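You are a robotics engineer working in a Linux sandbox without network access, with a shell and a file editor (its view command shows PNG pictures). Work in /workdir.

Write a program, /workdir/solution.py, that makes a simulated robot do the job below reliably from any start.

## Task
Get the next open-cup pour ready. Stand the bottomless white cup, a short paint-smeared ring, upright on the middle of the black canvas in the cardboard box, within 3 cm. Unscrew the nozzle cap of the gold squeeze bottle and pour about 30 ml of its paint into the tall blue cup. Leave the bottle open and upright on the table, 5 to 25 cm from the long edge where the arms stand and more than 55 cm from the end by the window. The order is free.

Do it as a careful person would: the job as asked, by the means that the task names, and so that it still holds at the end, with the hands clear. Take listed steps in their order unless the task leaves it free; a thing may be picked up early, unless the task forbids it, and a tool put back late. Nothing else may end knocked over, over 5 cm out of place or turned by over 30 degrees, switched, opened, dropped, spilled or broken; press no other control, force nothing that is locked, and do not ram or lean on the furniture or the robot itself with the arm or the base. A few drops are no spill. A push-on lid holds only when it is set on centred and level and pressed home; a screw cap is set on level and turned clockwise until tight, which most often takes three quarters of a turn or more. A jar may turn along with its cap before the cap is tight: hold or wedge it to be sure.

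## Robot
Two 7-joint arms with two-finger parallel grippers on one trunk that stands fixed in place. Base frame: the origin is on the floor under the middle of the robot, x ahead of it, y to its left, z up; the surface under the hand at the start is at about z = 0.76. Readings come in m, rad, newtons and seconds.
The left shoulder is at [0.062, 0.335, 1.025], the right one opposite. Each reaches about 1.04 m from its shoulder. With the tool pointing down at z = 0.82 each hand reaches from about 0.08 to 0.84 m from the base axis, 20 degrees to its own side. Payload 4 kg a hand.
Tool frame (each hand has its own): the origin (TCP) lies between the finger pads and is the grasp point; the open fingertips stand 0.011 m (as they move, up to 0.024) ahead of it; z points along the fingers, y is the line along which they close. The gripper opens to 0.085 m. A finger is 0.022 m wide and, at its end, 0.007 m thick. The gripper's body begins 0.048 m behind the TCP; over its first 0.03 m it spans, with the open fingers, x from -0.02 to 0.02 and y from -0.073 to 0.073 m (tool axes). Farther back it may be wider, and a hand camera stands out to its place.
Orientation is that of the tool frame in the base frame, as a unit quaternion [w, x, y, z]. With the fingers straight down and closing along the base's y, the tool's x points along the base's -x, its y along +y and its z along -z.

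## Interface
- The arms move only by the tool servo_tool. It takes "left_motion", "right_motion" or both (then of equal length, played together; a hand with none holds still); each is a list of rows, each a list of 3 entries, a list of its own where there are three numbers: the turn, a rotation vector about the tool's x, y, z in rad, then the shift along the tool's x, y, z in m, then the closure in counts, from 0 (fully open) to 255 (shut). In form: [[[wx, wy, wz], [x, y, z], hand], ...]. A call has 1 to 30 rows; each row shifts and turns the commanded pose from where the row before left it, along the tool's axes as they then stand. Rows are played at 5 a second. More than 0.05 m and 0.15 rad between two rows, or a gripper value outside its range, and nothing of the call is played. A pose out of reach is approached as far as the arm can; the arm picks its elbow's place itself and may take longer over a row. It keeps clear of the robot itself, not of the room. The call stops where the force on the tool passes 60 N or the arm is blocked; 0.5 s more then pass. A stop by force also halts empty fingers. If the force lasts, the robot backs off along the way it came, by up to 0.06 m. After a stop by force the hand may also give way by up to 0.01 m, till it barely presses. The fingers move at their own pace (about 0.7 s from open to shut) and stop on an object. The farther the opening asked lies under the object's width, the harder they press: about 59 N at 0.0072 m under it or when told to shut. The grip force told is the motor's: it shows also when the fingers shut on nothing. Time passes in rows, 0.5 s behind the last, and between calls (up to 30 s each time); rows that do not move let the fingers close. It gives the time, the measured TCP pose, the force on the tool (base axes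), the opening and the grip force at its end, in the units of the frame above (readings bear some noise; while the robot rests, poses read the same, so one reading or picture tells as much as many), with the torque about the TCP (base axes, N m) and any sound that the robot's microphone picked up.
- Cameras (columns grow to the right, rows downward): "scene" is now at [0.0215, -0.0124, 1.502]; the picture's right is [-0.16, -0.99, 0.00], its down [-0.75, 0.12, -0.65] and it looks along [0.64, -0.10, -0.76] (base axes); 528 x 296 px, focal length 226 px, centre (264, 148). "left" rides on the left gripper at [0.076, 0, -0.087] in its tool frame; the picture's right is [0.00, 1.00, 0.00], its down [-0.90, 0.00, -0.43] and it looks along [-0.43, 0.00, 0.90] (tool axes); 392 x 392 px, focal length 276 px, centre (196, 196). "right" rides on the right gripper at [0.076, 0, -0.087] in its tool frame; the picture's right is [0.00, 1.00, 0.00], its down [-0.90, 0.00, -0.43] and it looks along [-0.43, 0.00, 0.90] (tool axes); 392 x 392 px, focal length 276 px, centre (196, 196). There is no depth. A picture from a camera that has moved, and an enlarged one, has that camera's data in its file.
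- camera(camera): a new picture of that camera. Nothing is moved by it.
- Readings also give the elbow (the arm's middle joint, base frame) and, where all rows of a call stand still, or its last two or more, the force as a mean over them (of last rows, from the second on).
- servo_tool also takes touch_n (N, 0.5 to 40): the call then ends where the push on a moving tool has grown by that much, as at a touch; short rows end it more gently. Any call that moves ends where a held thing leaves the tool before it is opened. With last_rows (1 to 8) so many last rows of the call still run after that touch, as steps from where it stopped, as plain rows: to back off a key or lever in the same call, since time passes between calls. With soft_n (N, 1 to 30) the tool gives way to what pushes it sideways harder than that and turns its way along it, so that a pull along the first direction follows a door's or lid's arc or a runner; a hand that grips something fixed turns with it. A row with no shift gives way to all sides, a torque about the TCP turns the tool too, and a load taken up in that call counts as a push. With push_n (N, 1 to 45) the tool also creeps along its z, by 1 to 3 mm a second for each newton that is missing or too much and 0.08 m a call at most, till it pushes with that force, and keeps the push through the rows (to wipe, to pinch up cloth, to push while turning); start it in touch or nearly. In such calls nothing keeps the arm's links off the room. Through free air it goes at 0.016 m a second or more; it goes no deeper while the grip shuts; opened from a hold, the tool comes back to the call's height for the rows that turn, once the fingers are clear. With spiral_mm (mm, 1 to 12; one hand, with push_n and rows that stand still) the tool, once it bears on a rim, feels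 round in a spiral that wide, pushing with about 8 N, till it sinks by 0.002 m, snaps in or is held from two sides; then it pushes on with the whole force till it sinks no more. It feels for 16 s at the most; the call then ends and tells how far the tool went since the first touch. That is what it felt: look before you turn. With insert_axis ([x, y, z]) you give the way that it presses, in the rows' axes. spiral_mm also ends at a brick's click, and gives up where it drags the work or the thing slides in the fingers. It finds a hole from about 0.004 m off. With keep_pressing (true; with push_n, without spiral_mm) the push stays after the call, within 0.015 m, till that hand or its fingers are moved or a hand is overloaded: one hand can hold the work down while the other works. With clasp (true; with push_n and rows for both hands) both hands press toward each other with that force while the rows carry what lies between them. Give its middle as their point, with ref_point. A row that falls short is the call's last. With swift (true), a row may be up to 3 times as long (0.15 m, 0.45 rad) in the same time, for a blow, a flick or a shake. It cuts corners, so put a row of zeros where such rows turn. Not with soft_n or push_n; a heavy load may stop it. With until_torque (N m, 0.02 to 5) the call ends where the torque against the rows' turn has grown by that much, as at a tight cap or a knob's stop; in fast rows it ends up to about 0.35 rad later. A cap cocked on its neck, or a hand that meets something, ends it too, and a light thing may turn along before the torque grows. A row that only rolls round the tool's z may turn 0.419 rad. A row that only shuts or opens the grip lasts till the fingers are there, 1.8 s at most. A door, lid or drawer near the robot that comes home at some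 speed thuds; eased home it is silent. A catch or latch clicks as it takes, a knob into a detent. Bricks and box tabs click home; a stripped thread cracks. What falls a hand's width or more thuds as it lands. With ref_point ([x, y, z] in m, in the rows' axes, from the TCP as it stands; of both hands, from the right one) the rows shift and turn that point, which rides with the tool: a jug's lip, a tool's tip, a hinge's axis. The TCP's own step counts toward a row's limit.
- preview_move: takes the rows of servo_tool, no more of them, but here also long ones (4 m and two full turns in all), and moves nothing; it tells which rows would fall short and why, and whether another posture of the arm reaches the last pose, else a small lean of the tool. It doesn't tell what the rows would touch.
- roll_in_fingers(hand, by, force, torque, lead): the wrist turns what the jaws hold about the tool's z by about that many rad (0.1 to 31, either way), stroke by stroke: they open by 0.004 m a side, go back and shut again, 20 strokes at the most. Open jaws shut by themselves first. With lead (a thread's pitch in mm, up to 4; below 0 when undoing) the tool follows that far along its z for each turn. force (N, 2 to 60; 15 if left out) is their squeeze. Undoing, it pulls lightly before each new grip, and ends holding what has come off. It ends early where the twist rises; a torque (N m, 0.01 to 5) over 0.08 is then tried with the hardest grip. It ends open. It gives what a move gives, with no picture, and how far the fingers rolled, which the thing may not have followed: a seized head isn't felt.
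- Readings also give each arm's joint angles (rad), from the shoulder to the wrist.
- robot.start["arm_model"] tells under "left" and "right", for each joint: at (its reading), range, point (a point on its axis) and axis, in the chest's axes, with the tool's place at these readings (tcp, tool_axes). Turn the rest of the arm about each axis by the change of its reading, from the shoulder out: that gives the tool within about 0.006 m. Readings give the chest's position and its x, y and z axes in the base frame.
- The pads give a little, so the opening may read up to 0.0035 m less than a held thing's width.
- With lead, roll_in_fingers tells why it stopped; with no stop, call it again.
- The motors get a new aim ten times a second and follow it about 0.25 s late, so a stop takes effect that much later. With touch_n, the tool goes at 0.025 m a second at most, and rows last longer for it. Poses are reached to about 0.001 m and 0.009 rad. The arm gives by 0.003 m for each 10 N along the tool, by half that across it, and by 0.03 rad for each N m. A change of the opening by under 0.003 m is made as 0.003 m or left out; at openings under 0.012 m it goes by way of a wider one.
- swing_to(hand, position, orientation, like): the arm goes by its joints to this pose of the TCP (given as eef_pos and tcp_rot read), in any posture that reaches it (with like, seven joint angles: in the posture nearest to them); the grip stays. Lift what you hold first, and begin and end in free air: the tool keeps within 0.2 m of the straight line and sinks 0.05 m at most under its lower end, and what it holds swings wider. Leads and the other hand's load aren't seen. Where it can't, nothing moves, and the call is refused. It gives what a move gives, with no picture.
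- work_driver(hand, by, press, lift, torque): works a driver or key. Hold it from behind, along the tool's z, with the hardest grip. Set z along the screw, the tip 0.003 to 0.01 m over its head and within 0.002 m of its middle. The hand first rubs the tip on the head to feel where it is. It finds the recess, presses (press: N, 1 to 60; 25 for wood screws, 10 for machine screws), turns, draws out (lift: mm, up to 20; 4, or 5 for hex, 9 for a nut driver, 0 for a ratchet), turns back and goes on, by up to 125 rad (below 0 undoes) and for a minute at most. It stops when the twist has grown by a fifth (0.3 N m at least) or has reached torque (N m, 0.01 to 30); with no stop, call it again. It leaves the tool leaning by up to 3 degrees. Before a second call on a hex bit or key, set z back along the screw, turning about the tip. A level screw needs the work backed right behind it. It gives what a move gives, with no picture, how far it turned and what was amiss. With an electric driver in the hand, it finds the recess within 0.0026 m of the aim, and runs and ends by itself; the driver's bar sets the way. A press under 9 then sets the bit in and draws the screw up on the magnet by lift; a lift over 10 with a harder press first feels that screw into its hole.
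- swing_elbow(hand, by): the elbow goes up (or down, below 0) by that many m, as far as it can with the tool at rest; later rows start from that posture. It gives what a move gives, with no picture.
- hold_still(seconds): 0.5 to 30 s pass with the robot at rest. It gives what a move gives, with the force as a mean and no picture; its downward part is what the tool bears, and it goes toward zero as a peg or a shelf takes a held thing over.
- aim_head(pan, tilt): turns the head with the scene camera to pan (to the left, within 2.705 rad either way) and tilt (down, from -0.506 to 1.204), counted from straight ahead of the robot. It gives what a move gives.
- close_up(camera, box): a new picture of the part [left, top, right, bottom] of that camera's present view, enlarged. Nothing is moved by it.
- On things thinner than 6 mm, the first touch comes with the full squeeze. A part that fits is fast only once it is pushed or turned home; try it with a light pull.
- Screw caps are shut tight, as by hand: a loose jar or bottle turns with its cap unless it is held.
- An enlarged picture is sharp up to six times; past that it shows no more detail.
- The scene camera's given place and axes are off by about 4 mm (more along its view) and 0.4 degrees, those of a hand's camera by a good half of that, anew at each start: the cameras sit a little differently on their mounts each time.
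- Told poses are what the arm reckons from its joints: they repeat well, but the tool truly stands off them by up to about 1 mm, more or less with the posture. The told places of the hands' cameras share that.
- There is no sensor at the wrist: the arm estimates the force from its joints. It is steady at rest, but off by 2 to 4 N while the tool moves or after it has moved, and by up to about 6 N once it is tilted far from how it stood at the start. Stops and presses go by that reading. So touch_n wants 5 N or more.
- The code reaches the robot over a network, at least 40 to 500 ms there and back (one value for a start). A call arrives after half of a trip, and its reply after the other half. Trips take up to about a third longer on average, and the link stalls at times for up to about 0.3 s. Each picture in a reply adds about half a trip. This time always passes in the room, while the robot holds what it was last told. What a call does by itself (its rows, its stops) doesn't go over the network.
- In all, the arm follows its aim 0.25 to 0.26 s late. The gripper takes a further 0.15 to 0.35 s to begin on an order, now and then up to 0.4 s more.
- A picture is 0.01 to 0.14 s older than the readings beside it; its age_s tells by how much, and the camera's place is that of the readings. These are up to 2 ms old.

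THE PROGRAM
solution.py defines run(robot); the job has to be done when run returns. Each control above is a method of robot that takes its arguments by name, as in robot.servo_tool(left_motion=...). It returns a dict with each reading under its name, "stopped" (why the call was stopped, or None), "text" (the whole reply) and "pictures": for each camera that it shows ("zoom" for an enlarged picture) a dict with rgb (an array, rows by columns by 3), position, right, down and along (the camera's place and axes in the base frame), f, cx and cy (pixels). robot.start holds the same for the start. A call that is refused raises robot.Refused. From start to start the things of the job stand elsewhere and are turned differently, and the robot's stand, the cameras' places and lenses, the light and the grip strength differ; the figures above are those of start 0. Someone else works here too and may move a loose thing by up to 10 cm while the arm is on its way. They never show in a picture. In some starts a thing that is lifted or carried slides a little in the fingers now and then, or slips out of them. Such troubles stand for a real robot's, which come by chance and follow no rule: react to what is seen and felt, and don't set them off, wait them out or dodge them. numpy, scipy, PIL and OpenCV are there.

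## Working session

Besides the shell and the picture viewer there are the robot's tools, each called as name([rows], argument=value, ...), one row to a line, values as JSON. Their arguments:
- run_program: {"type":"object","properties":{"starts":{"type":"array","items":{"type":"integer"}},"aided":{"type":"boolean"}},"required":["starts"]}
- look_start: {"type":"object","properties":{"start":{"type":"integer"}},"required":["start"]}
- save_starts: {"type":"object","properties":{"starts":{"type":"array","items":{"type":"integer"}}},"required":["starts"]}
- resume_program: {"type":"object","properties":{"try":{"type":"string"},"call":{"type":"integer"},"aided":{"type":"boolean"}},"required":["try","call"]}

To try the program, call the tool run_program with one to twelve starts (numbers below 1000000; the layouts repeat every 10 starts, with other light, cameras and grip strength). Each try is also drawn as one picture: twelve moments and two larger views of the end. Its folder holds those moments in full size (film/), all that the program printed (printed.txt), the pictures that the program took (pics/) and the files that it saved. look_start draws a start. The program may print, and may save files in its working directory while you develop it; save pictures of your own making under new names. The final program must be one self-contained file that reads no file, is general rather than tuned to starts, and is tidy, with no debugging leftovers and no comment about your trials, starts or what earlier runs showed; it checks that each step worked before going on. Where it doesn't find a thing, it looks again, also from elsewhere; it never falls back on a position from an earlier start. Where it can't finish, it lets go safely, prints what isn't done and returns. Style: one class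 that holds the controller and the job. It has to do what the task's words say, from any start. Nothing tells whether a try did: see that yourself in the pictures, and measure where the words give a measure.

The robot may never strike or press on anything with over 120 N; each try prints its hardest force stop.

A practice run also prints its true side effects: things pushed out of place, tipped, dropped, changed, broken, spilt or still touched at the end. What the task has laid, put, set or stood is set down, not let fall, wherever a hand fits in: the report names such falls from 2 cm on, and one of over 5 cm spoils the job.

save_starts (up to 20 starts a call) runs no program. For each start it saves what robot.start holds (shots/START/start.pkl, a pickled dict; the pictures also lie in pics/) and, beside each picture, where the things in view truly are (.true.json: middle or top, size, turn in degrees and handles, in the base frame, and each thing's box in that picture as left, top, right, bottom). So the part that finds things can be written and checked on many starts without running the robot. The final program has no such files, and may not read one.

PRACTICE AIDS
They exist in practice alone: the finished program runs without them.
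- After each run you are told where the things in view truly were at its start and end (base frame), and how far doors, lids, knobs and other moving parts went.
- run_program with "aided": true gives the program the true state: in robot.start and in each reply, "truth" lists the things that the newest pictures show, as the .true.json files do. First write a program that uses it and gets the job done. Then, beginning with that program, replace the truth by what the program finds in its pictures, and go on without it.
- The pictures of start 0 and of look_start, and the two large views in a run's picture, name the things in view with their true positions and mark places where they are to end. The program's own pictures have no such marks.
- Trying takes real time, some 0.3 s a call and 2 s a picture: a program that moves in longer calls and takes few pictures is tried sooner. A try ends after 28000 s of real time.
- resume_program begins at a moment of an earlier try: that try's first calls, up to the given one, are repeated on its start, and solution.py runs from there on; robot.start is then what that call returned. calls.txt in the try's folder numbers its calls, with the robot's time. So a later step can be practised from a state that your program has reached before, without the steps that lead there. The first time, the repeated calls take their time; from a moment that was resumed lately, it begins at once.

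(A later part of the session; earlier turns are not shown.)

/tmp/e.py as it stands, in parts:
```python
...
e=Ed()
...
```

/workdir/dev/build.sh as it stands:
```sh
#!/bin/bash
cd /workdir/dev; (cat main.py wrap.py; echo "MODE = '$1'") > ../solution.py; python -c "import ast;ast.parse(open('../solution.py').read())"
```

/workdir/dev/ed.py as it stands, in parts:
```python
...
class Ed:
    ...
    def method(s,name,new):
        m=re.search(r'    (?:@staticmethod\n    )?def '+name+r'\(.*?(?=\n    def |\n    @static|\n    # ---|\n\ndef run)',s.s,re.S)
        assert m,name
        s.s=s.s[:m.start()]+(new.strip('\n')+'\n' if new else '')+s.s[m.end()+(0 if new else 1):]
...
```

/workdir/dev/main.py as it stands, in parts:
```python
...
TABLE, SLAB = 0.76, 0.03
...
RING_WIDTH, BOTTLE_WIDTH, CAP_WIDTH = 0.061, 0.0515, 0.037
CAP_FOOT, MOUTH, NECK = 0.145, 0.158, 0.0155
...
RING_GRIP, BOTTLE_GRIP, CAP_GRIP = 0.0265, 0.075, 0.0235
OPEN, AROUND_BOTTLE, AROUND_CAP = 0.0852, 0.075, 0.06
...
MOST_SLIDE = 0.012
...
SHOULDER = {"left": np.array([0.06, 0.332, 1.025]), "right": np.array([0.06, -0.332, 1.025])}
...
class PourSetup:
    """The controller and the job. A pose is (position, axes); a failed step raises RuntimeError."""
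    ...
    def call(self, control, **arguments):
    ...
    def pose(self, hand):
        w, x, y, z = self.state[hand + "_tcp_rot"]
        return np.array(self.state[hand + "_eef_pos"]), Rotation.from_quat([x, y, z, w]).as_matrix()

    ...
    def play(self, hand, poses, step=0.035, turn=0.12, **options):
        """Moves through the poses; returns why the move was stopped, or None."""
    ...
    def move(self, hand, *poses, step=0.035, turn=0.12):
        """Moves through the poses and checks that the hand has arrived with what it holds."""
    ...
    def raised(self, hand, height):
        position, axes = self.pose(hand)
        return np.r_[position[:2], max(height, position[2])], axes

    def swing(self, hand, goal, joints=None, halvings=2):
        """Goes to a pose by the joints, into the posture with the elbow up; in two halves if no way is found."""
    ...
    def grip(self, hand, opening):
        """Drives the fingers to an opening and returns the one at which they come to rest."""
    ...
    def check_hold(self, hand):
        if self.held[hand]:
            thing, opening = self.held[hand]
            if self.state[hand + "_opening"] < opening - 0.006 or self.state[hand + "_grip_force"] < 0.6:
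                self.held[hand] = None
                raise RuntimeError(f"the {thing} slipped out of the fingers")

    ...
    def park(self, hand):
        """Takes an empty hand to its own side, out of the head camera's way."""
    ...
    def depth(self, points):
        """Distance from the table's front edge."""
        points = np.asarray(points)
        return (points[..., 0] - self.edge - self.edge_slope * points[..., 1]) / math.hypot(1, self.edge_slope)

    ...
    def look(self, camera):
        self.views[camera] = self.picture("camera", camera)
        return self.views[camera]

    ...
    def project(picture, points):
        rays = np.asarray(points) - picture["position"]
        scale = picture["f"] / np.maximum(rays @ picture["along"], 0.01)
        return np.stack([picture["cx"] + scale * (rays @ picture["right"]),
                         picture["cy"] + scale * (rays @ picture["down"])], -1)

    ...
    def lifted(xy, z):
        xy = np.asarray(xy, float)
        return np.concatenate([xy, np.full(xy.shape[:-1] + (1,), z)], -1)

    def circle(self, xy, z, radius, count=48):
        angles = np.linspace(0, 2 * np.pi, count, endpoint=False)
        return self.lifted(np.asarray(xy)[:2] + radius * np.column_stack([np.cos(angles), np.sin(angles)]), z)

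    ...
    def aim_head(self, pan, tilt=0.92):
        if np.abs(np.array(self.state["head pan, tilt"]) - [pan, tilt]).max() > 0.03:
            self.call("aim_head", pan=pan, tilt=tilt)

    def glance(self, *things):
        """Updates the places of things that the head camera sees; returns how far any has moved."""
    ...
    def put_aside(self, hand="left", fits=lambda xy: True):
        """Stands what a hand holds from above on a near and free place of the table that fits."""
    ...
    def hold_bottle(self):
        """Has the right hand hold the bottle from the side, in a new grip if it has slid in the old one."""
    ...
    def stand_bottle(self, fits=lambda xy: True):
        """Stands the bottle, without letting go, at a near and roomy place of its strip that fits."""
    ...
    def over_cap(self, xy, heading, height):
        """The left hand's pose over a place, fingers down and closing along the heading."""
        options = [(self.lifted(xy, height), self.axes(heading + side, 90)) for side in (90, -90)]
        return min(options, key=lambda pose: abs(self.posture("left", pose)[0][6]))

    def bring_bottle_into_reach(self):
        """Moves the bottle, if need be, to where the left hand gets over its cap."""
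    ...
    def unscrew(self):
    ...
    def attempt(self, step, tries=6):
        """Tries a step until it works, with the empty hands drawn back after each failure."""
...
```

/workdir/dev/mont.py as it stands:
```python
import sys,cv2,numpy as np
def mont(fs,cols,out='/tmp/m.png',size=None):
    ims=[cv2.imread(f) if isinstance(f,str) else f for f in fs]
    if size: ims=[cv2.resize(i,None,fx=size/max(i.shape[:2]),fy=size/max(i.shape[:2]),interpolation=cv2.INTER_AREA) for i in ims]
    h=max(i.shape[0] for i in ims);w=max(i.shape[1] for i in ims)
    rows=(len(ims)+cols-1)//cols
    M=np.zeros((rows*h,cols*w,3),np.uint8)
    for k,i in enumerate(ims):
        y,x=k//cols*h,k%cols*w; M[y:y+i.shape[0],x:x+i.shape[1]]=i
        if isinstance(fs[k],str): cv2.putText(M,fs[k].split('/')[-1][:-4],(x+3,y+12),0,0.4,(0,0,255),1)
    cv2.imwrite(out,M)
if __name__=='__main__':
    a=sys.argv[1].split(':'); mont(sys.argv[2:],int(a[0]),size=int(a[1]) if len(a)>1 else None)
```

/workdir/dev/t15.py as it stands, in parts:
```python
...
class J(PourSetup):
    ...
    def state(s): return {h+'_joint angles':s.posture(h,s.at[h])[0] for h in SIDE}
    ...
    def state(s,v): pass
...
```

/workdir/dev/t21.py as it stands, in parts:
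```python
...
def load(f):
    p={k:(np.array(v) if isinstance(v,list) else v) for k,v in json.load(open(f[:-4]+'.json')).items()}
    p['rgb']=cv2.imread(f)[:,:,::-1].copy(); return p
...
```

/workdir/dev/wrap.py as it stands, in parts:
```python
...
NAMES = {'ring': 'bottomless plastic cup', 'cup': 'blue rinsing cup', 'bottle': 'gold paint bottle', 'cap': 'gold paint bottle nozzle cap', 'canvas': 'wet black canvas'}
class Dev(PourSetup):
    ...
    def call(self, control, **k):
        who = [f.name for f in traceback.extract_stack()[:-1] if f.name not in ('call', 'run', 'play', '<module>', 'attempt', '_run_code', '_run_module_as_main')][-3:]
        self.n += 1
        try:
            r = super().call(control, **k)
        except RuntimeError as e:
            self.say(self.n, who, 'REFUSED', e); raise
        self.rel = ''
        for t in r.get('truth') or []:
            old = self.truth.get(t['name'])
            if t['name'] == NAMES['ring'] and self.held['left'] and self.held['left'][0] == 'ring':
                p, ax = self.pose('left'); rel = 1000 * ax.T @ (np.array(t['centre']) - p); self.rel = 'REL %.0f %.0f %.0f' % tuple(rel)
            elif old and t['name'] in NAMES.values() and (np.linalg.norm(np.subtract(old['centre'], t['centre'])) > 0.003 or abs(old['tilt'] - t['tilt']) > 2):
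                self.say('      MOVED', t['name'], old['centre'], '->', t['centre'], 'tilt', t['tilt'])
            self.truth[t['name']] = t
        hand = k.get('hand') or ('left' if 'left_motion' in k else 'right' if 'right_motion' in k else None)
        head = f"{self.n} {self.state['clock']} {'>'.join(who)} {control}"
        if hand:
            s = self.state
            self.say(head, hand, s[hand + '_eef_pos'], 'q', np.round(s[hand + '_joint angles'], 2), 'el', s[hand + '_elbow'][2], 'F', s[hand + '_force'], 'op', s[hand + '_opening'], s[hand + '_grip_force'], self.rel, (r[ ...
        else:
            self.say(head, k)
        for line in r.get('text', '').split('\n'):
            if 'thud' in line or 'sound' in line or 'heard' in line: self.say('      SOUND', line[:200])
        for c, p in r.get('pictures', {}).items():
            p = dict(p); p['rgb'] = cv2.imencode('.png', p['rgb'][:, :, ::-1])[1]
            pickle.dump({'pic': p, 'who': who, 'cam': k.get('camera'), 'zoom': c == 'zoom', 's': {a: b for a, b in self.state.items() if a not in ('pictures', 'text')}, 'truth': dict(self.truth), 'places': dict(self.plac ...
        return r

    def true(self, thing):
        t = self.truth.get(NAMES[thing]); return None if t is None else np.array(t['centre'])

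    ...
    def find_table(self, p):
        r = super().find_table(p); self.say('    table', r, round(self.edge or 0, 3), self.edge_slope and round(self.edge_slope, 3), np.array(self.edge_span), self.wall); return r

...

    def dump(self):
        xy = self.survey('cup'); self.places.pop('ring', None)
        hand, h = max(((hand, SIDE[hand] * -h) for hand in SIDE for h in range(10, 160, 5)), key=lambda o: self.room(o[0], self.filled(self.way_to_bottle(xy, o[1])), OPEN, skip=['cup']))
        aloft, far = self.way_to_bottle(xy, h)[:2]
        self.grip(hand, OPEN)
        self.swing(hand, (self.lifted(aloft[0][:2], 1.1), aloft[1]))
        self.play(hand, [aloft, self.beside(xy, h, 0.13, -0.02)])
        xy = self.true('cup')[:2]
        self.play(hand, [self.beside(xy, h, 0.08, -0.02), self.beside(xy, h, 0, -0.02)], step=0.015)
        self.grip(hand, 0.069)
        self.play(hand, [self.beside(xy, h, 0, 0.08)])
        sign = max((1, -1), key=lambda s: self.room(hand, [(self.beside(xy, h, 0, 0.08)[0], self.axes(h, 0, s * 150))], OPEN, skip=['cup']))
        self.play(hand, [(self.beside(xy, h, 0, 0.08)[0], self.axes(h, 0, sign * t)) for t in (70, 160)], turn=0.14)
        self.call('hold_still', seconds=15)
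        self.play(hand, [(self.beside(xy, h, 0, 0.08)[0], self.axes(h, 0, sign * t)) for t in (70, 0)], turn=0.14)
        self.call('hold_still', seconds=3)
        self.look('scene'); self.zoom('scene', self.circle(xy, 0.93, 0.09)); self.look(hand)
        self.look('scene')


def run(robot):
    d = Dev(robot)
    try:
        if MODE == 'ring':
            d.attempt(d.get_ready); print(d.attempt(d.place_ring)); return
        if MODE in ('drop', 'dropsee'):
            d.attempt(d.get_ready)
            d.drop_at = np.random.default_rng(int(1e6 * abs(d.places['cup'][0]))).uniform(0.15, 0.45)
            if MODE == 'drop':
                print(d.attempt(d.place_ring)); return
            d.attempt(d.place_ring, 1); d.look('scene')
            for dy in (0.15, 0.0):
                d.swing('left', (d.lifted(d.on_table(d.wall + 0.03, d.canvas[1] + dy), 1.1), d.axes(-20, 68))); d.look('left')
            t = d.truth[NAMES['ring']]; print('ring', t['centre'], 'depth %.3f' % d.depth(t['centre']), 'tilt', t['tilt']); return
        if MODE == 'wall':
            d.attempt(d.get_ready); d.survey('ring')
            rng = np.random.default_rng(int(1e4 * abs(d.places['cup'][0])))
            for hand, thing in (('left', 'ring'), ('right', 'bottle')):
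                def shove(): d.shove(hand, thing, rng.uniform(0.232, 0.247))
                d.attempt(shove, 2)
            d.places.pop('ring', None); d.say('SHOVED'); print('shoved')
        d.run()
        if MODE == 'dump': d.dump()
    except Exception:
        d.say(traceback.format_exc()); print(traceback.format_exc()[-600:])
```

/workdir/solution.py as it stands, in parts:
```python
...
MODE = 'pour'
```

```bash
cd /workdir/runs/034_start149/pics; python ../../../dev/mont.py 4:320 082_right.png 098_right.png 099_right.png 101_right.png 107_right.png 122_right.png 131_right.png 162_right.png
```

```text
(no output)
```

View /tmp/m.png

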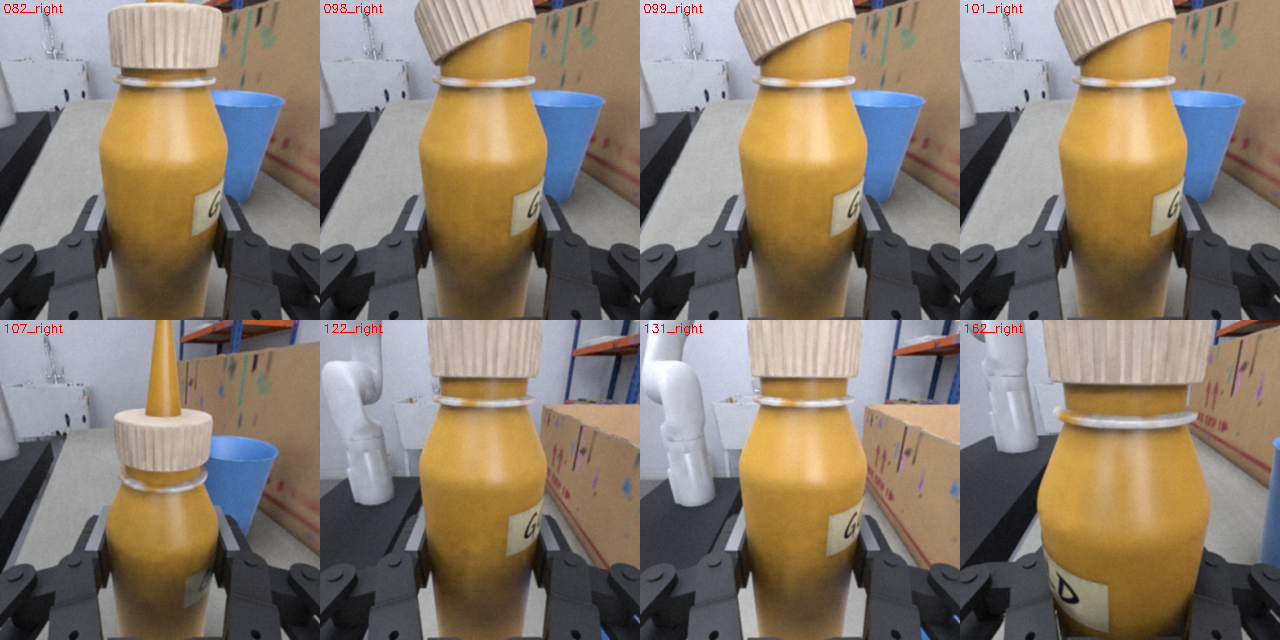

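```bash
cd /workdir/runs; python - <<'E'
import glob,re,collections,numpy as np
strip={0:-.15,1:-.25,2:-.2,3:-.15,4:-.2,5:-.25,6:-.15,7:-.15,8:-.2,9:-.15}
d=collections.defaultdict(list)
seat=[]
for f in sorted(glob.glob('0[12][0-9]_*/log.txt')+glob.glob('03*/log.txt')):
    s=open(f).read(); n=int(re.search(r'start(\d+)',f)[1])
    m=re.search(r'table True \S+ \S+ \[\s*(\S+)\s+(\S+?)\s*\]',s)
    if m: d[n%10].append((float(m[1]),float(m[2])))
    if f>='018':
        v=[[float(x) for x in re.findall(r'-?[\d.]+',l)] for l in s.split('\n') if l.startswith('    seat [')]
        v=[x for x in v if len(x)==5]
        if len(v)>3: v=np.array(v); seat.append((f[:12],v[0,2],v[:,2].min(),v[:,2].max(),v[:,3].min(),v[:,3].max()))
for k in sorted(d):
    a=np.array(d[k])-strip[k]; print(k,strip[k],len(a),'right',np.round(np.percentile(a[:,0],[0,25,50,75,100]),2),'left',np.round(np.percentile(a[:,1],[0,50,100]),2))
a=np.array([s[1:] for s in seat]); print(len(a)); 
for i,n in enumerate(('first slide','min slide','max slide','min ahead','max ahead')): print(n,np.round(1000*np.percentile(a[:,i],[0,10,50,90,100]),1))
E
cd 034_start165/pics; ls *_right.png | tr '\n' ' '
```

```text
0 -0.15 13 right [-0.8  -0.79 -0.77 -0.76 -0.67] left [0.67 0.69 0.7 ]
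1 -0.25 12 right [-0.7  -0.68 -0.66 -0.65 -0.58] left [0.67 0.68 0.7 ]
2 -0.2 14 right [-0.75 -0.72 -0.7  -0.66 -0.62] left [0.68 0.68 0.69]
3 -0.15 11 right [-0.8  -0.78 -0.77 -0.76 -0.69] left [0.66 0.68 0.69]
4 -0.2 10 right [-0.81 -0.78 -0.77 -0.72 -0.67] left [0.68 0.68 0.69]
5 -0.25 17 right [-0.65 -0.61 -0.6  -0.57 -0.54] left [0.67 0.68 0.69]
6 -0.15 12 right [-0.74 -0.72 -0.72 -0.7  -0.64] left [0.68 0.68 0.7 ]
7 -0.15 10 right [-0.78 -0.76 -0.74 -0.7  -0.67] left [0.66 0.68 0.69]
8 -0.2 13 right [-0.68 -0.66 -0.66 -0.64 -0.58] left [0.67 0.68 0.7 ]
9 -0.15 9 right [-0.74 -0.72 -0.7  -0.66 -0.62] left [0.68 0.68 0.7 ]
32
first slide [-5.  -3.  -0.5  1.9  4. ]
min slide [-5.  -3.  -0.5  1.   3. ]
max slide [-2.  -1.   1.5  9.8 27. ]
min ahead [-12.   -5.9  -0.8   1.5   1.5]
max ahead [0.  0.2 3.  4.5 4.5]
000_right.png 055_right.png 057_right.png 062_right.png 065_right.png 070_right.png 076_right.png 081_right.png 100_right.png 101_right.png 102_right.png 109_right.png 112_right.png 116_right.png 119_right.png 197_right.png 204_right.png 208_right.png 212_right.png 215_right.png 219_right.png 
```

```bash
cd /workdir/dev; cat main.py > ../solution.py; cat >> ../solution.py <<'E'

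def run(robot):
    d = PourSetup(robot); d.say = lambda *a: None
    d.park("right"); d.park("left")
    for pan, tilt in ((-0.45, 0.92), (-1.0, 0.7), (0.9, 0.7)):
        d.aim_head(pan, tilt); p = d.look("scene")
        im = np.ascontiguousarray(cv2.resize(p["rgb"], None, fx=2, fy=2))
        for y in np.arange(-1.4, 0.7, 0.1):
            u = 2 * d.project(p, [0.23, y, 0.76])
            if abs(u).max() < 3000:
                cv2.circle(im, tuple(int(v) for v in u), 2, (255, 0, 0), -1); cv2.putText(im, "%.1f" % y, tuple(int(v) for v in u + [3, 12]), 0, 0.4, (255, 0, 0))
        cv2.imwrite("pan%.1f.png" % pan, im[:, :, ::-1])
E
cat /workdir/shots/5/pics/000_scene.true.json 2>/dev/null | python -c "
import json,sys
for t in json.load(sys.stdin):
    if 'table' in t['name']: print(t)"
```

```text
Traceback (most recent call last):
  File "<string>", line 4, in <module>
    if 'table' in t['name']: print(t)
                  ~^^^^^^^^
TypeError: string indices must be integers, not 'str'
```

run_program(starts=[5], aided=true)

```text
start 5: the program ran to its end; ended at 31 s after 8 calls; force stops 0; side effects: none; picture: runs/036_start5/film.png
truly, at the start (base frame, m): bottomless plastic cup middle [0.288, 0.269, 0.779], turned -170.0 degrees; wet black canvas middle [0.868, -0.053, 0.827], turned -48.0 degrees; gold paint bottle middle [0.413, -0.493, 0.839], turned 146.0 degrees; blue rinsing cup middle [0.359, -0.11, 0.815], turned -48.0 degrees; table front edge top [0.355, -0.25, 0.76], turned -90.0 degrees; gold paint bottle nozzle cap middle [0.413, -0.493, 0.928], turned 146.0 degrees; black paint bottle nozzle cap middle [0.692, -0.55, 0.978], turned -105.0 degrees
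truly, at the end (base frame, m): bottomless plastic cup middle [0.288, 0.269, 0.779], turned -170.0 degrees; wet black canvas middle [0.868, -0.053, 0.827], turned -48.0 degrees; blue rinsing cup middle [0.359, -0.11, 0.815], turned -48.0 degrees; table front edge top [0.355, -0.25, 0.76], turned -90.0 degrees
```

```bash
cd /workdir/dev; ./final.sh; cd ../runs/036_start5; python -c "
import cv2,numpy as np
cv2.imwrite('/tmp/m.png',np.vstack([cv2.imread('pan-0.5.png') if cv2.imread('pan-0.5.png') is not None else cv2.imread('pan-0.4.png'),cv2.imread('pan-1.0.png')]))"; python -c "
import json
j=json.load(open('/workdir/shots/5/pics/000_scene.true.json'))
for k,v in j.items():
    for t in (v if isinstance(v,list) else []):
        if isinstance(t,dict) and 'table' in t.get('name',''): print(t)"
```

```text
unread attrs set()
1146 lines
{'name': 'table front edge', 'top': [0.355, -0.25, 0.76], 'size': [1.24, 0.25], 'yaw': -90.0}
```

View /tmp/m.png

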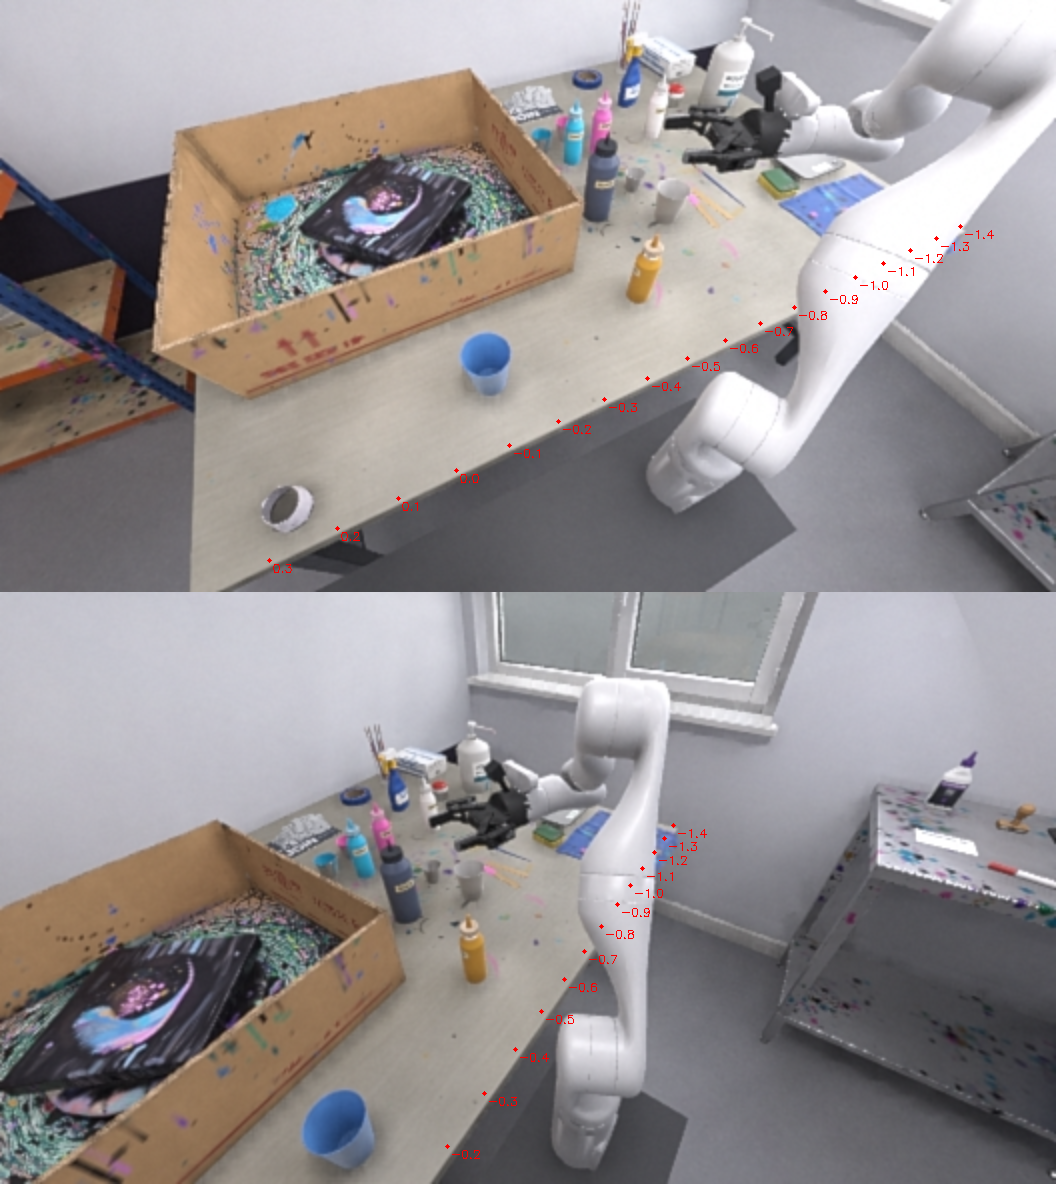

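```bash
cd /workdir/runs/034_start165/pics; python ../../../dev/mont.py 4:320 081_right.png 119_right.png 197_right.png 204_right.png ../../034_start149/pics/135_right.png ../../034_start149/pics/139_right.png ../../034_start149/pics/144_right.png ../../034_start149/pics/162_right.png
```

```text
(no output)
```

View /tmp/m.png

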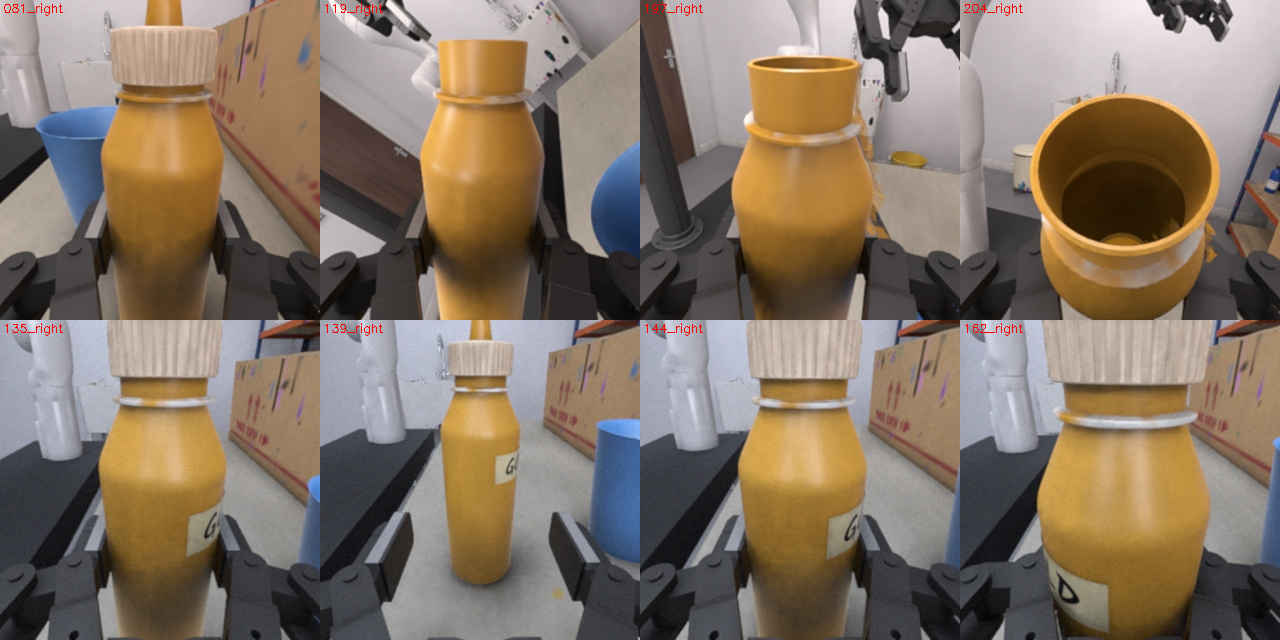

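```bash
cd /workdir/runs; cat */log.txt | grep "unscrew>grip" | grep -o "op 0.03[0-9]* [0-9.]*" | awk '{print $2}' | sort | uniq -c; cd ../dev; grep -n "edge_span" main.py wrap.py t1[5-9].py; ./e <<'E'
e.rep("TABLE, SLAB = 0.76, 0.03","TABLE, SLAB, TABLE_LENGTH = 0.76, 0.03, 1.8")
e.rep("self.edge = self.edge_slope = self.edge_span = self.wall","self.edge = self.edge_slope = self.left_end = self.wall")
e.rep("np.arange(max(self.edge_span[0] + 0.6, -0.5), self.edge_span[1] - 0.1, 0.03)","np.arange(max(self.left_end - TABLE_LENGTH + 0.75, -0.45), self.left_end - 0.1, 0.03)")
e.rep("np.arange(-0.75, self.edge_span[1] + 0.03, 0.005)","np.arange(-0.75, self.left_end + 0.03, 0.005)")
e.rep("self.edge, self.edge_slope, self.edge_span = edge, slope, (seen.min(), seen.max())","self.edge, self.edge_slope, self.left_end = edge, slope, seen.max()")
e.rep("Finds the table's front edge, how far it runs, and the foot","Finds the table's front edge, its end away from the window, and the foot")
e.rep('self.call("swing_elbow", hand=hand, by=float(sag))','self.call("swing_elbow", hand=hand, by=min(float(sag), 0.4))')
e.rep('''        self.empty = None
''','''        self.cap, self.empty = "tight", None
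''')
e.rep('''            if abs(self.slide) > 0.75 * MOST_SLIDE:
''','''            if max(abs(self.slide), abs(self.mouth[2])) > 0.75 * MOST_SLIDE:
''')
e.rep('''        """Stands the bottle, without letting go, at a near and roomy place of its strip that fits."""
        self.glance("cup")
''','''        """Stands the bottle, without letting go, at a near and roomy place of its strip that fits."""
        self.put_aside()
        self.park("left")
        self.glance("cup")
''')
e.rep('''                cost = 0.05 * (np.linalg.norm(xy - here) + abs(self.depth(xy) - 0.15)) + 3e-5 * abs(heading - first)
                options.append((min(holding, leaving), cost, (xy, heading)))
''','''                detour = np.linalg.norm(xy - here) + abs(self.depth(xy) - 0.15) + 2 * max(xy[1] - 0.1, 0.0)
                options.append((min(holding, leaving), 0.05 * detour + 3e-5 * abs(heading - first), (xy, heading)))
''')
e.method("unscrew",'''    def unscrew(self):
        for _ in range(3):
            reply = self.call("roll_in_fingers", hand="left", by=-12, force=30, torque=1.5, lead=-3)
            self.closure["left"] = 255 if reply["left_opening"] < CAP_WIDTH + 0.002 else 120
            if "come off" in reply["text"]:
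                self.cap = "loose"
                return
        raise RuntimeError("the cap did not come off")

    def take_cap(self):
        """Unscrews the cap, or takes it again if it has slipped back onto the neck, and lifts it off."""
        xy, heading = self.pose("right")[0][:2], self.heading()
        hover = self.over_cap(xy, heading, TABLE + 0.22)
        self.swing("left", (np.array([0.36, 0.15, 1.08]), hover[1]))
        self.move("left", (self.lifted(xy + 0.06 * (SHOULDER["left"][:2] - xy), TABLE + 0.25), hover[1]), hover)
        self.grip("left", AROUND_CAP)
        if self.play("left", [self.over_cap(xy, heading, TABLE + CAP_FOOT + CAP_GRIP)], step=0.01, touch_n=10):
            raise RuntimeError("the fingers met the cap from above")
        if not -0.002 < self.grip("left", CAP_WIDTH - 0.003) - CAP_WIDTH < 0.007 or self.state["left_grip_force"] < 3:
            if self.cap == "loose" and not self.capped:
                self.cap = "dropped"
            raise RuntimeError("the fingers found no cap on the bottle")
        if self.cap == "tight":
            self.unscrew()
        else:
            self.grip("left", 0.0)
        self.held["left"] = "cap", self.state["left_opening"]
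        stopped = self.play("left", [self.raised("left", TABLE + 0.215)], step=0.01, touch_n=20)
        self.check_hold("left")
        if stopped:
            self.held["left"], self.cap = None, "tight"
            raise RuntimeError("the cap still hangs on the bottle")
''')
e.rep('''        if self.capped and not self.held["left"]:
            self.bring_bottle_into_reach()
            self.unscrew()
''','''        if not (self.held["left"] or "cap" in self.places or (self.cap == "dropped" and not self.capped)):
            self.bring_bottle_into_reach()
            self.take_cap()
''')
e.rep('''        self.hold_bottle()
        self.park("left")
        self.stand_bottle()
''','''        if not self.held["right"]:
            self.hold_bottle()
        self.stand_bottle()
''')
e.rep('''                with suppress(RuntimeError):
                    self.park(hand)
''','''                with suppress(RuntimeError):
                    (self.raise_elbow if self.held[hand] else self.park)(hand)
''')
e.rep('''        if not self.attempt(self.leave_bottle):
''','''        if self.cap == "dropped":
            undone.append("setting the cap down, as it has dropped")
        if not self.attempt(self.leave_bottle):
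''')
E
sed -i 's/np.array(self.edge_span)/self.left_end/' wrap.py; ./final.sh; grep -n 'places.pop\|places\[.*\] =\|"cap"' main.py
```

```text
      1 0.0344
      4 0.036
     18 0.0363
     48 0.0364
     13 0.0365
     20 0.0367
     10 0.0368
     14 0.0369
main.py:63:        self.edge = self.edge_slope = self.edge_span = self.wall = self.canvas = self.pitch = None
main.py:286:        ys = np.arange(max(self.edge_span[0] + 0.6, -0.5), self.edge_span[1] - 0.1, 0.03)
main.py:484:                             np.arange(-0.75, self.edge_span[1] + 0.03, 0.005)[None])
main.py:506:        self.edge, self.edge_slope, self.edge_span = edge, slope, (seen.min(), seen.max())
wrap.py:80:        r = super().find_table(p); self.say('    table', r, round(self.edge or 0, 3), self.edge_slope and round(self.edge_slope, 3), np.array(self.edge_span), self.wall); return r
t15.py:33:    j=J(R); j.edge=rng.choice([.23,.28,.33]); dy=rng.choice([0,-.05,-.1]); j.edge_slope=0; j.wall=0.3; j.edge_span=(-0.9,0.52+dy)
t15.py:37:        P={'ring':(rng.uniform(.04,.24),rng.uniform(0,j.edge_span[1]-.05)),'cup':(rng.uniform(.035,.23),rng.uniform(-.2,.35)),'bottle':(rng.uniform(.05,.24),rng.uniform(-.52,.05))}
t15.py:45:            if r<j.depth(xy)<0.3-r-0.01 and xy[1]<j.edge_span[1]-r and all(np.linalg.norm(xy-v)>r+BULK[k][0]+0.01 for k,v in P.items() if k!=thing):
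t15.py:65:    print(n,'FAIL' if bad else 'ok',bad,j.notes,j.edge,round(j.edge_span[1],2),{k:(round(float(j.depth(v)),3),round(float(v[1]),3)) for k,v in P.items()},flush=True)
t16.py:8:        if r*0.7<j.depth(xy)<0.3-r-0.01 and xy[1]<j.edge_span[1]-r and all(np.linalg.norm(xy-v)>r+BULK[k][0]+0.01 for k,v in P.items() if k!=thing):
t19.py:5:    j=layout(np.random.default_rng(0),0); e,dy,r,b,c=L[i]; j.edge=e; j.edge_span=(-0.77+dy-0.1,0.47+dy+0.03); j.canvas=np.array([e+.638,.047+dy]); j.pitch=42
unread attrs set()
1163 lines
21:BULK = {"ring": (0.034, 0.04), "cup": (0.045, 0.11), "bottle": (0.027, 0.192), "cap": (0.019, 0.047),
29:FROM_ABOVE = {"ring": (RING_GRIP, RING_WIDTH, OPEN), "cap": (CAP_GRIP, CAP_WIDTH, AROUND_CAP),
178:        self.places.pop(thing, None)
200:        self.places["stray thing"] = position[:2]
206:        self.places[thing] = self.pose(hand)[0][:2]
341:            self.places["cup"] = self.places["cup"] - error
519:                self.places[thing] = xy
534:                self.places[thing] = xy
598:            self.places[thing] = xy
682:        if thing != "cap":
800:        self.places.pop("ring")
968:        self.held["left"] = "cap", self.state["left_opening"]
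977:        if not (self.held["left"] or "cap" in self.places or (self.cap == "dropped" and not self.capped)):
```

```bash
cd /workdir/dev; ./e <<'E'
e.rep('''                self.cap = "loose"
                return
''','''                return
''')
e.rep('''        self.held["left"] = "cap", self.state["left_opening"]
        stopped = self.play("left", [self.raised("left", TABLE + 0.215)], step=0.01, touch_n=20)
        self.check_hold("left")
        if stopped:
            self.held["left"], self.cap = None, "tight"
            raise RuntimeError("the cap still hangs on the bottle")
''','''        self.held["left"], self.cap = ("cap", self.state["left_opening"]), "loose"
        self.move("left", self.raised("left", TABLE + 0.215), step=0.01)
''')
E
python - <<'E'
s=open('wrap.py').read()
s=s.replace('''    def dump(self):''','''    def unscrew(self):
        super().unscrew()
        if MODE == 'cap' and 'cap' not in self.forced:
            self.forced.append('cap')
            rng = np.random.default_rng(int(1e6 * abs(self.places['cup'][0])))
            p, ax = self.pose('left'); d = np.r_[rng.uniform(-0.006, 0.006, 2), rng.uniform(0.012, 0.03)]
            self.play('left', [(p + d * [0, 0, 1], ax), (p + d, ax)], step=0.01)
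            self.grip('left', 0.06); self.call('hold_still', seconds=2); self.look('right')
            print('dropped', np.round(1000 * d), self.truth.get(NAMES['cap'], {}).get('tilt'))
            self.cap = 'loose'
            raise RuntimeError('cap let go')

    def dump(self):''')
s=s.replace('''        if MODE == 'ring':''','''        if MODE == 'cap':
            d.attempt(d.get_ready); print(d.attempt(d.open_bottle, 4), d.cap); d.look('scene'); return
        if MODE == 'ring':''')
s=s.replace("r['text'][-110:]","r['text'][-160:]")
open('wrap.py','w').write(s)
E
./build.sh cap
```

```text
(no output)
```

run_program(starts=[250,252,253,256,258,259], aided=true)

```text
start 250: the program ran to its end; ended at 148 s after 54 calls; force stops 0; side effects: gold bottle/cap on the floor; gold bottle is still touched; picture: runs/037_start250/film.png
truly, at the start (base frame, m): bottomless plastic cup middle [0.386, 0.329, 0.779], turned -85.0 degrees; wet black canvas middle [0.918, 0.047, 0.827], turned -48.0 degrees; gold paint bottle middle [0.437, -0.163, 0.839], turned 24.0 degrees; blue rinsing cup middle [0.44, 0.029, 0.815], turned -139.0 degrees; table front edge top [0.405, -0.15, 0.76], turned -90.0 degrees; gold paint bottle nozzle cap middle [0.437, -0.163, 0.928], turned 24.0 degrees; black paint bottle nozzle cap middle [0.7, -0.502, 0.978], turned -105.0 degrees
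truly, at the end (base frame, m): bottomless plastic cup middle [0.386, 0.329, 0.779], turned -85.0 degrees; wet black canvas middle [0.918, 0.047, 0.827], turned -48.0 degrees; gold paint bottle middle [0.438, -0.163, 0.839], turned 24.0 degrees; blue rinsing cup middle [0.44, 0.029, 0.815], turned -139.0 degrees; table front edge top [0.405, -0.15, 0.76], turned -90.0 degrees; black paint bottle middle [0.7, -0.502, 0.864], turned -105.0 degrees
dropped [-1.  2. 25.] 90
open_bottle: cap let go
open_bottle: the fingers found no cap on the bottle
True dropped

start 252: the program ran to its end; ended at 156 s after 54 calls; force stops 0; side effects: gold bottle is still touched; picture: runs/037_start252/film.png
truly, at the start (base frame, m): bottomless plastic cup middle [0.467, 0.422, 0.779], turned -177.0 degrees; wet black canvas middle [0.917, -0.003, 0.827], turned -48.0 degrees; gold paint bottle middle [0.458, -0.101, 0.839], turned 74.0 degrees; blue rinsing cup middle [0.322, 0.12, 0.815], turned -85.0 degrees; table front edge top [0.405, -0.2, 0.76], turned -90.0 degrees; gold paint bottle nozzle cap middle [0.458, -0.101, 0.928], turned 74.0 degrees
truly, at the end (base frame, m): bottomless plastic cup middle [0.467, 0.422, 0.779], turned -177.0 degrees; wet black canvas middle [0.917, -0.003, 0.827], turned -48.0 degrees; gold paint bottle middle [0.454, -0.099, 0.839], turned 76.0 degrees; blue rinsing cup middle [0.322, 0.12, 0.815], turned -85.0 degrees; table front edge top [0.405, -0.2, 0.76], turned -90.0 degrees; gold paint bottle nozzle cap middle [0.382, -0.004, 0.783], turned 137.0 degrees; black paint bottle middle [0.7, -0.457, 0.864], turned -105.0 degrees
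dropped [ 1.  6. 25.] 0
open_bottle: cap let go
open_bottle: the fingers found no cap on the bottle
True dropped

start 253: the program ran to its end; ended at 146 s after 53 calls; force stops 0; side effects: gold bottle is still touched; picture: runs/037_start253/film.png
truly, at the start (base frame, m): bottomless plastic cup middle [0.384, 0.336, 0.779], turned 76.0 degrees; wet black canvas middle [0.918, 0.047, 0.827], turned -48.0 degrees; gold paint bottle middle [0.362, -0.232, 0.839], turned 98.0 degrees; blue rinsing cup middle [0.388, 0.067, 0.815], turned 172.0 degrees; table front edge top [0.405, -0.15, 0.76], turned -90.0 degrees; gold paint bottle nozzle cap middle [0.362, -0.232, 0.928], turned 98.0 degrees; black paint bottle nozzle cap middle [0.661, -0.45, 0.978], turned -105.0 degrees; black paint bottle middle [0.661, -0.45, 0.864], turned -105.0 degrees
truly, at the end (base frame, m): bottomless plastic cup middle [0.384, 0.336, 0.779], turned 76.0 degrees; wet black canvas middle [0.918, 0.047, 0.827], turned -48.0 degrees; gold paint bottle middle [0.359, -0.231, 0.839], turned 97.0 degrees; blue rinsing cup middle [0.388, 0.067, 0.815], turned 172.0 degrees; table front edge top [0.405, -0.15, 0.76], turned -90.0 degrees; gold paint bottle nozzle cap middle [0.322, -0.171, 0.783], turned -52.0 degrees; black paint bottle middle [0.661, -0.45, 0.864], turned -105.0 degrees; black paint bottle nozzle cap middle [0.661, -0.45, 0.978], turned -105.0 degrees
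dropped [ 5.  4. 28.] 0
open_bottle: cap let go
open_bottle: the fingers found no cap on the bottle
True dropped

start 256: the program ran to its end; ended at 161 s after 58 calls; force stops 0; side effects: gold bottle is still touched; picture: runs/037_start256/film.png
truly, at the start (base frame, m): bottomless plastic cup middle [0.449, 0.114, 0.779], turned -105.0 degrees; wet black canvas middle [0.868, 0.047, 0.827], turned -48.0 degrees; gold paint bottle middle [0.341, -0.166, 0.839], turned 20.0 degrees; blue rinsing cup middle [0.261, 0.194, 0.815], turned 112.0 degrees; table front edge top [0.355, -0.15, 0.76], turned -90.0 degrees; gold paint bottle nozzle cap middle [0.341, -0.166, 0.928], turned 20.0 degrees; black paint bottle nozzle cap middle [0.65, -0.494, 0.978], turned -105.0 degrees
truly, at the end (base frame, m): bottomless plastic cup middle [0.449, 0.114, 0.779], turned -105.0 degrees; wet black canvas middle [0.868, 0.047, 0.827], turned -48.0 degrees; gold paint bottle middle [0.339, -0.165, 0.839], turned 21.0 degrees; blue rinsing cup middle [0.261, 0.194, 0.815], turned 112.0 degrees; table front edge top [0.355, -0.15, 0.76], turned -90.0 degrees; gold paint bottle nozzle cap middle [0.351, 0.003, 0.783], turned -14.0 degrees
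dropped [-3. -1. 23.] 29
open_bottle: cap let go
True loose

start 258: the program ran to its end; ended at 153 s after 54 calls; force stops 0; side effects: gold bottle is still touched; picture: runs/037_start258/film.png
truly, at the start (base frame, m): bottomless plastic cup middle [0.406, 0.308, 0.779], turned 42.0 degrees; wet black canvas middle [0.868, -0.003, 0.827], turned -48.0 degrees; gold paint bottle middle [0.356, -0.217, 0.839], turned 89.0 degrees; blue rinsing cup middle [0.315, -0.016, 0.815], turned 110.0 degrees; table front edge top [0.355, -0.2, 0.76], turned -90.0 degrees; gold paint bottle nozzle cap middle [0.356, -0.217, 0.928], turned 89.0 degrees; black paint bottle nozzle cap middle [0.65, -0.531, 0.978], turned -105.0 degrees
truly, at the end (base frame, m): bottomless plastic cup middle [0.406, 0.308, 0.779], turned 42.0 degrees; wet black canvas middle [0.868, -0.003, 0.827], turned -48.0 degrees; gold paint bottle middle [0.355, -0.218, 0.84], turned 94.0 degrees; blue rinsing cup middle [0.315, -0.016, 0.815], turned 110.0 degrees; table front edge top [0.355, -0.2, 0.76], turned -90.0 degrees; gold paint bottle nozzle cap middle [0.515, -0.289, 0.776], turned 96.0 degrees; black paint bottle middle [0.65, -0.531, 0.864], turned -105.0 degrees
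dropped [ 4. -6. 20.] 106
open_bottle: cap let go
open_bottle: the fingers found no cap on the bottle
True dropped

start 259: the program ran to its end; ended at 189 s after 69 calls; force stops 0; side effects: gold bottle is still touched; picture: runs/037_start259/film.png
truly, at the start (base frame, m): bottomless plastic cup middle [0.463, 0.165, 0.779], turned 156.0 degrees; wet black canvas middle [0.868, 0.047, 0.827], turned -48.0 degrees; gold paint bottle middle [0.33, -0.369, 0.839], turned 70.0 degrees; blue rinsing cup middle [0.456, -0.128, 0.815], turned -1.0 degrees; table front edge top [0.355, -0.15, 0.76], turned -90.0 degrees; gold paint bottle nozzle cap middle [0.33, -0.369, 0.928], turned 70.0 degrees; black paint bottle nozzle cap middle [0.562, -0.45, 0.978], turned -105.0 degrees; cardboard splash box middle [0.847, 0.075, 0.871], turned -90.0 degrees; black paint bottle middle [0.562, -0.45, 0.864], turned -105.0 degrees; paint spinner middle [0.85, 0.05, 0.795], turned to -0.0 degrees (shut 0.0, open 360.0)
truly, at the end (base frame, m): bottomless plastic cup middle [0.463, 0.165, 0.779], turned 156.0 degrees; wet black canvas middle [0.868, 0.047, 0.827], turned -48.0 degrees; gold paint bottle middle [0.377, -0.237, 0.839], turned 65.0 degrees; blue rinsing cup middle [0.456, -0.128, 0.815], turned -1.0 degrees; table front edge top [0.355, -0.15, 0.76], turned -90.0 degrees; gold paint bottle nozzle cap middle [0.291, -0.156, 0.773], turned 78.0 degrees; black paint bottle middle [0.562, -0.45, 0.864], turned -105.0 degrees; black paint bottle nozzle cap middle [0.562, -0.45, 0.978], turned -105.0 degrees; white mixing cup middle [0.6, -0.61, 0.808], turned -90.0 degrees
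truly, parts that move: paint spinner turns from 0 (shut) to 360 (open) degrees: -0 at the start, -0 to -0 on the way, -0 at the end
dropped [-5.  4. 19.] 118
open_bottle: cap let go
open_bottle: the fingers found no cap on the bottle
True dropped
```

```bash
cd /workdir/dev; ./e <<'E'
e.rep('''        if self.cap == "dropped":
            undone.append("setting the cap down, as it has dropped")
''','')
e.rep('''                self.cap = "dropped"
''','''                self.cap = "dropped"
                print("The cap has dropped and is left where it lies.")
''')
E
sed -i 's/rng.uniform(-0.006, 0.006, 2), rng.uniform(0.012, 0.03)/rng.uniform(-0.002, 0.002, 2), rng.uniform(0.002, 0.016)/' wrap.py; ./build.sh cap
```

```text
(no output)
```

run_program(starts=[260,262,268,269], aided=true)

```text
start 260: the program ran to its end; ended at 153 s after 56 calls; force stops 0; side effects: gold bottle is still touched; picture: runs/038_start260/film.png
truly, at the start (base frame, m): bottomless plastic cup middle [0.386, 0.329, 0.779], turned -85.0 degrees; wet black canvas middle [0.918, 0.047, 0.827], turned -48.0 degrees; gold paint bottle middle [0.437, -0.163, 0.839], turned 24.0 degrees; blue rinsing cup middle [0.44, 0.029, 0.815], turned -139.0 degrees; table front edge top [0.405, -0.15, 0.76], turned -90.0 degrees; gold paint bottle nozzle cap middle [0.437, -0.163, 0.928], turned 24.0 degrees
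truly, at the end (base frame, m): bottomless plastic cup middle [0.386, 0.329, 0.779], turned -85.0 degrees; wet black canvas middle [0.918, 0.047, 0.827], turned -48.0 degrees; gold paint bottle middle [0.437, -0.163, 0.839], turned 25.0 degrees; blue rinsing cup middle [0.44, 0.029, 0.815], turned -139.0 degrees; table front edge top [0.405, -0.15, 0.76], turned -90.0 degrees; gold paint bottle nozzle cap middle [0.401, 0.209, 0.783], turned 6.0 degrees; black paint bottle middle [0.7, -0.502, 0.864], turned -105.0 degrees
dropped [2. 1. 4.] 0
open_bottle: cap let go
True loose

start 262: the program ran to its end; ended at 149 s after 57 calls; force stops 0; side effects: gold bottle is still touched; picture: runs/038_start262/film.png
truly, at the start (base frame, m): bottomless plastic cup middle [0.467, 0.422, 0.779], turned -176.0 degrees; wet black canvas middle [0.918, -0.003, 0.827], turned -48.0 degrees; gold paint bottle middle [0.458, -0.101, 0.839], turned 75.0 degrees; blue rinsing cup middle [0.322, 0.12, 0.815], turned -85.0 degrees; table front edge top [0.405, -0.2, 0.76], turned -90.0 degrees; gold paint bottle nozzle cap middle [0.458, -0.101, 0.928], turned 75.0 degrees; black paint bottle nozzle cap middle [0.7, -0.457, 0.978], turned -105.0 degrees
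truly, at the end (base frame, m): bottomless plastic cup middle [0.467, 0.422, 0.779], turned -176.0 degrees; wet black canvas middle [0.918, -0.003, 0.827], turned -48.0 degrees; gold paint bottle middle [0.46, -0.101, 0.839], turned 73.0 degrees; blue rinsing cup middle [0.322, 0.12, 0.815], turned -85.0 degrees; table front edge top [0.405, -0.2, 0.76], turned -90.0 degrees; gold paint bottle nozzle cap middle [0.416, 0.249, 0.773], turned 139.0 degrees; black paint bottle middle [0.7, -0.457, 0.864], turned -105.0 degrees
dropped [-0.  2.  9.] 20
open_bottle: cap let go
True loose

start 268: the program ran to its end; ended at 157 s after 56 calls; force stops 0; side effects: gold bottle is still touched; picture: runs/038_start268/film.png
truly, at the start (base frame, m): bottomless plastic cup middle [0.406, 0.308, 0.779], turned 42.0 degrees; wet black canvas middle [0.867, -0.003, 0.827], turned -48.0 degrees; gold paint bottle middle [0.356, -0.217, 0.839], turned 89.0 degrees; blue rinsing cup middle [0.315, -0.016, 0.815], turned 110.0 degrees; table front edge top [0.355, -0.2, 0.76], turned -90.0 degrees; gold paint bottle nozzle cap middle [0.356, -0.217, 0.928], turned 89.0 degrees; cardboard splash box middle [0.847, 0.025, 0.871], turned -90.0 degrees
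truly, at the end (base frame, m): bottomless plastic cup middle [0.406, 0.308, 0.779], turned 42.0 degrees; wet black canvas middle [0.867, -0.003, 0.827], turned -48.0 degrees; gold paint bottle middle [0.355, -0.217, 0.839], turned 94.0 degrees; blue rinsing cup middle [0.315, -0.016, 0.815], turned 110.0 degrees; table front edge top [0.355, -0.2, 0.76], turned -90.0 degrees; gold paint bottle nozzle cap middle [0.348, 0.15, 0.783], turned 66.0 degrees; black paint bottle middle [0.65, -0.531, 0.864], turned -105.0 degrees
dropped [ 0. -1. 10.] 0
open_bottle: cap let go
True loose

start 269: the program ran to its end; ended at 186 s after 73 calls; force stops 0; side effects: gold bottle is still touched; picture: runs/038_start269/film.png
truly, at the start (base frame, m): bottomless plastic cup middle [0.463, 0.165, 0.779], turned 156.0 degrees; wet black canvas middle [0.868, 0.047, 0.827], turned -48.0 degrees; gold paint bottle middle [0.33, -0.369, 0.839], turned 70.0 degrees; blue rinsing cup middle [0.456, -0.128, 0.815], turned -1.0 degrees; table front edge top [0.355, -0.15, 0.76], turned -90.0 degrees; gold paint bottle nozzle cap middle [0.33, -0.369, 0.928], turned 70.0 degrees; black paint bottle nozzle cap middle [0.562, -0.45, 0.978], turned -105.0 degrees; black paint bottle middle [0.562, -0.45, 0.864], turned -105.0 degrees; cardboard splash box middle [0.847, 0.075, 0.871], turned -90.0 degrees; paint spinner middle [0.85, 0.05, 0.795], turned to -0.0 degrees (shut 0.0, open 360.0)
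truly, at the end (base frame, m): bottomless plastic cup middle [0.463, 0.165, 0.779], turned 156.0 degrees; wet black canvas middle [0.868, 0.047, 0.827], turned -48.0 degrees; gold paint bottle middle [0.372, -0.24, 0.839], turned 65.0 degrees; blue rinsing cup middle [0.456, -0.128, 0.815], turned -1.0 degrees; table front edge top [0.355, -0.15, 0.76], turned -90.0 degrees; gold paint bottle nozzle cap middle [0.344, 0.002, 0.783], turned 19.0 degrees; black paint bottle middle [0.562, -0.45, 0.864], turned -105.0 degrees; black paint bottle nozzle cap middle [0.562, -0.45, 0.978], turned -105.0 degrees; white mixing cup middle [0.6, -0.61, 0.808], turned -90.0 degrees
truly, parts that move: paint spinner turns from 0 (shut) to 360 (open) degrees: -0 at the start, -0 to -0 on the way, -0 at the end
dropped [-0.  0.  8.] 0
open_bottle: cap let go
True loose
```

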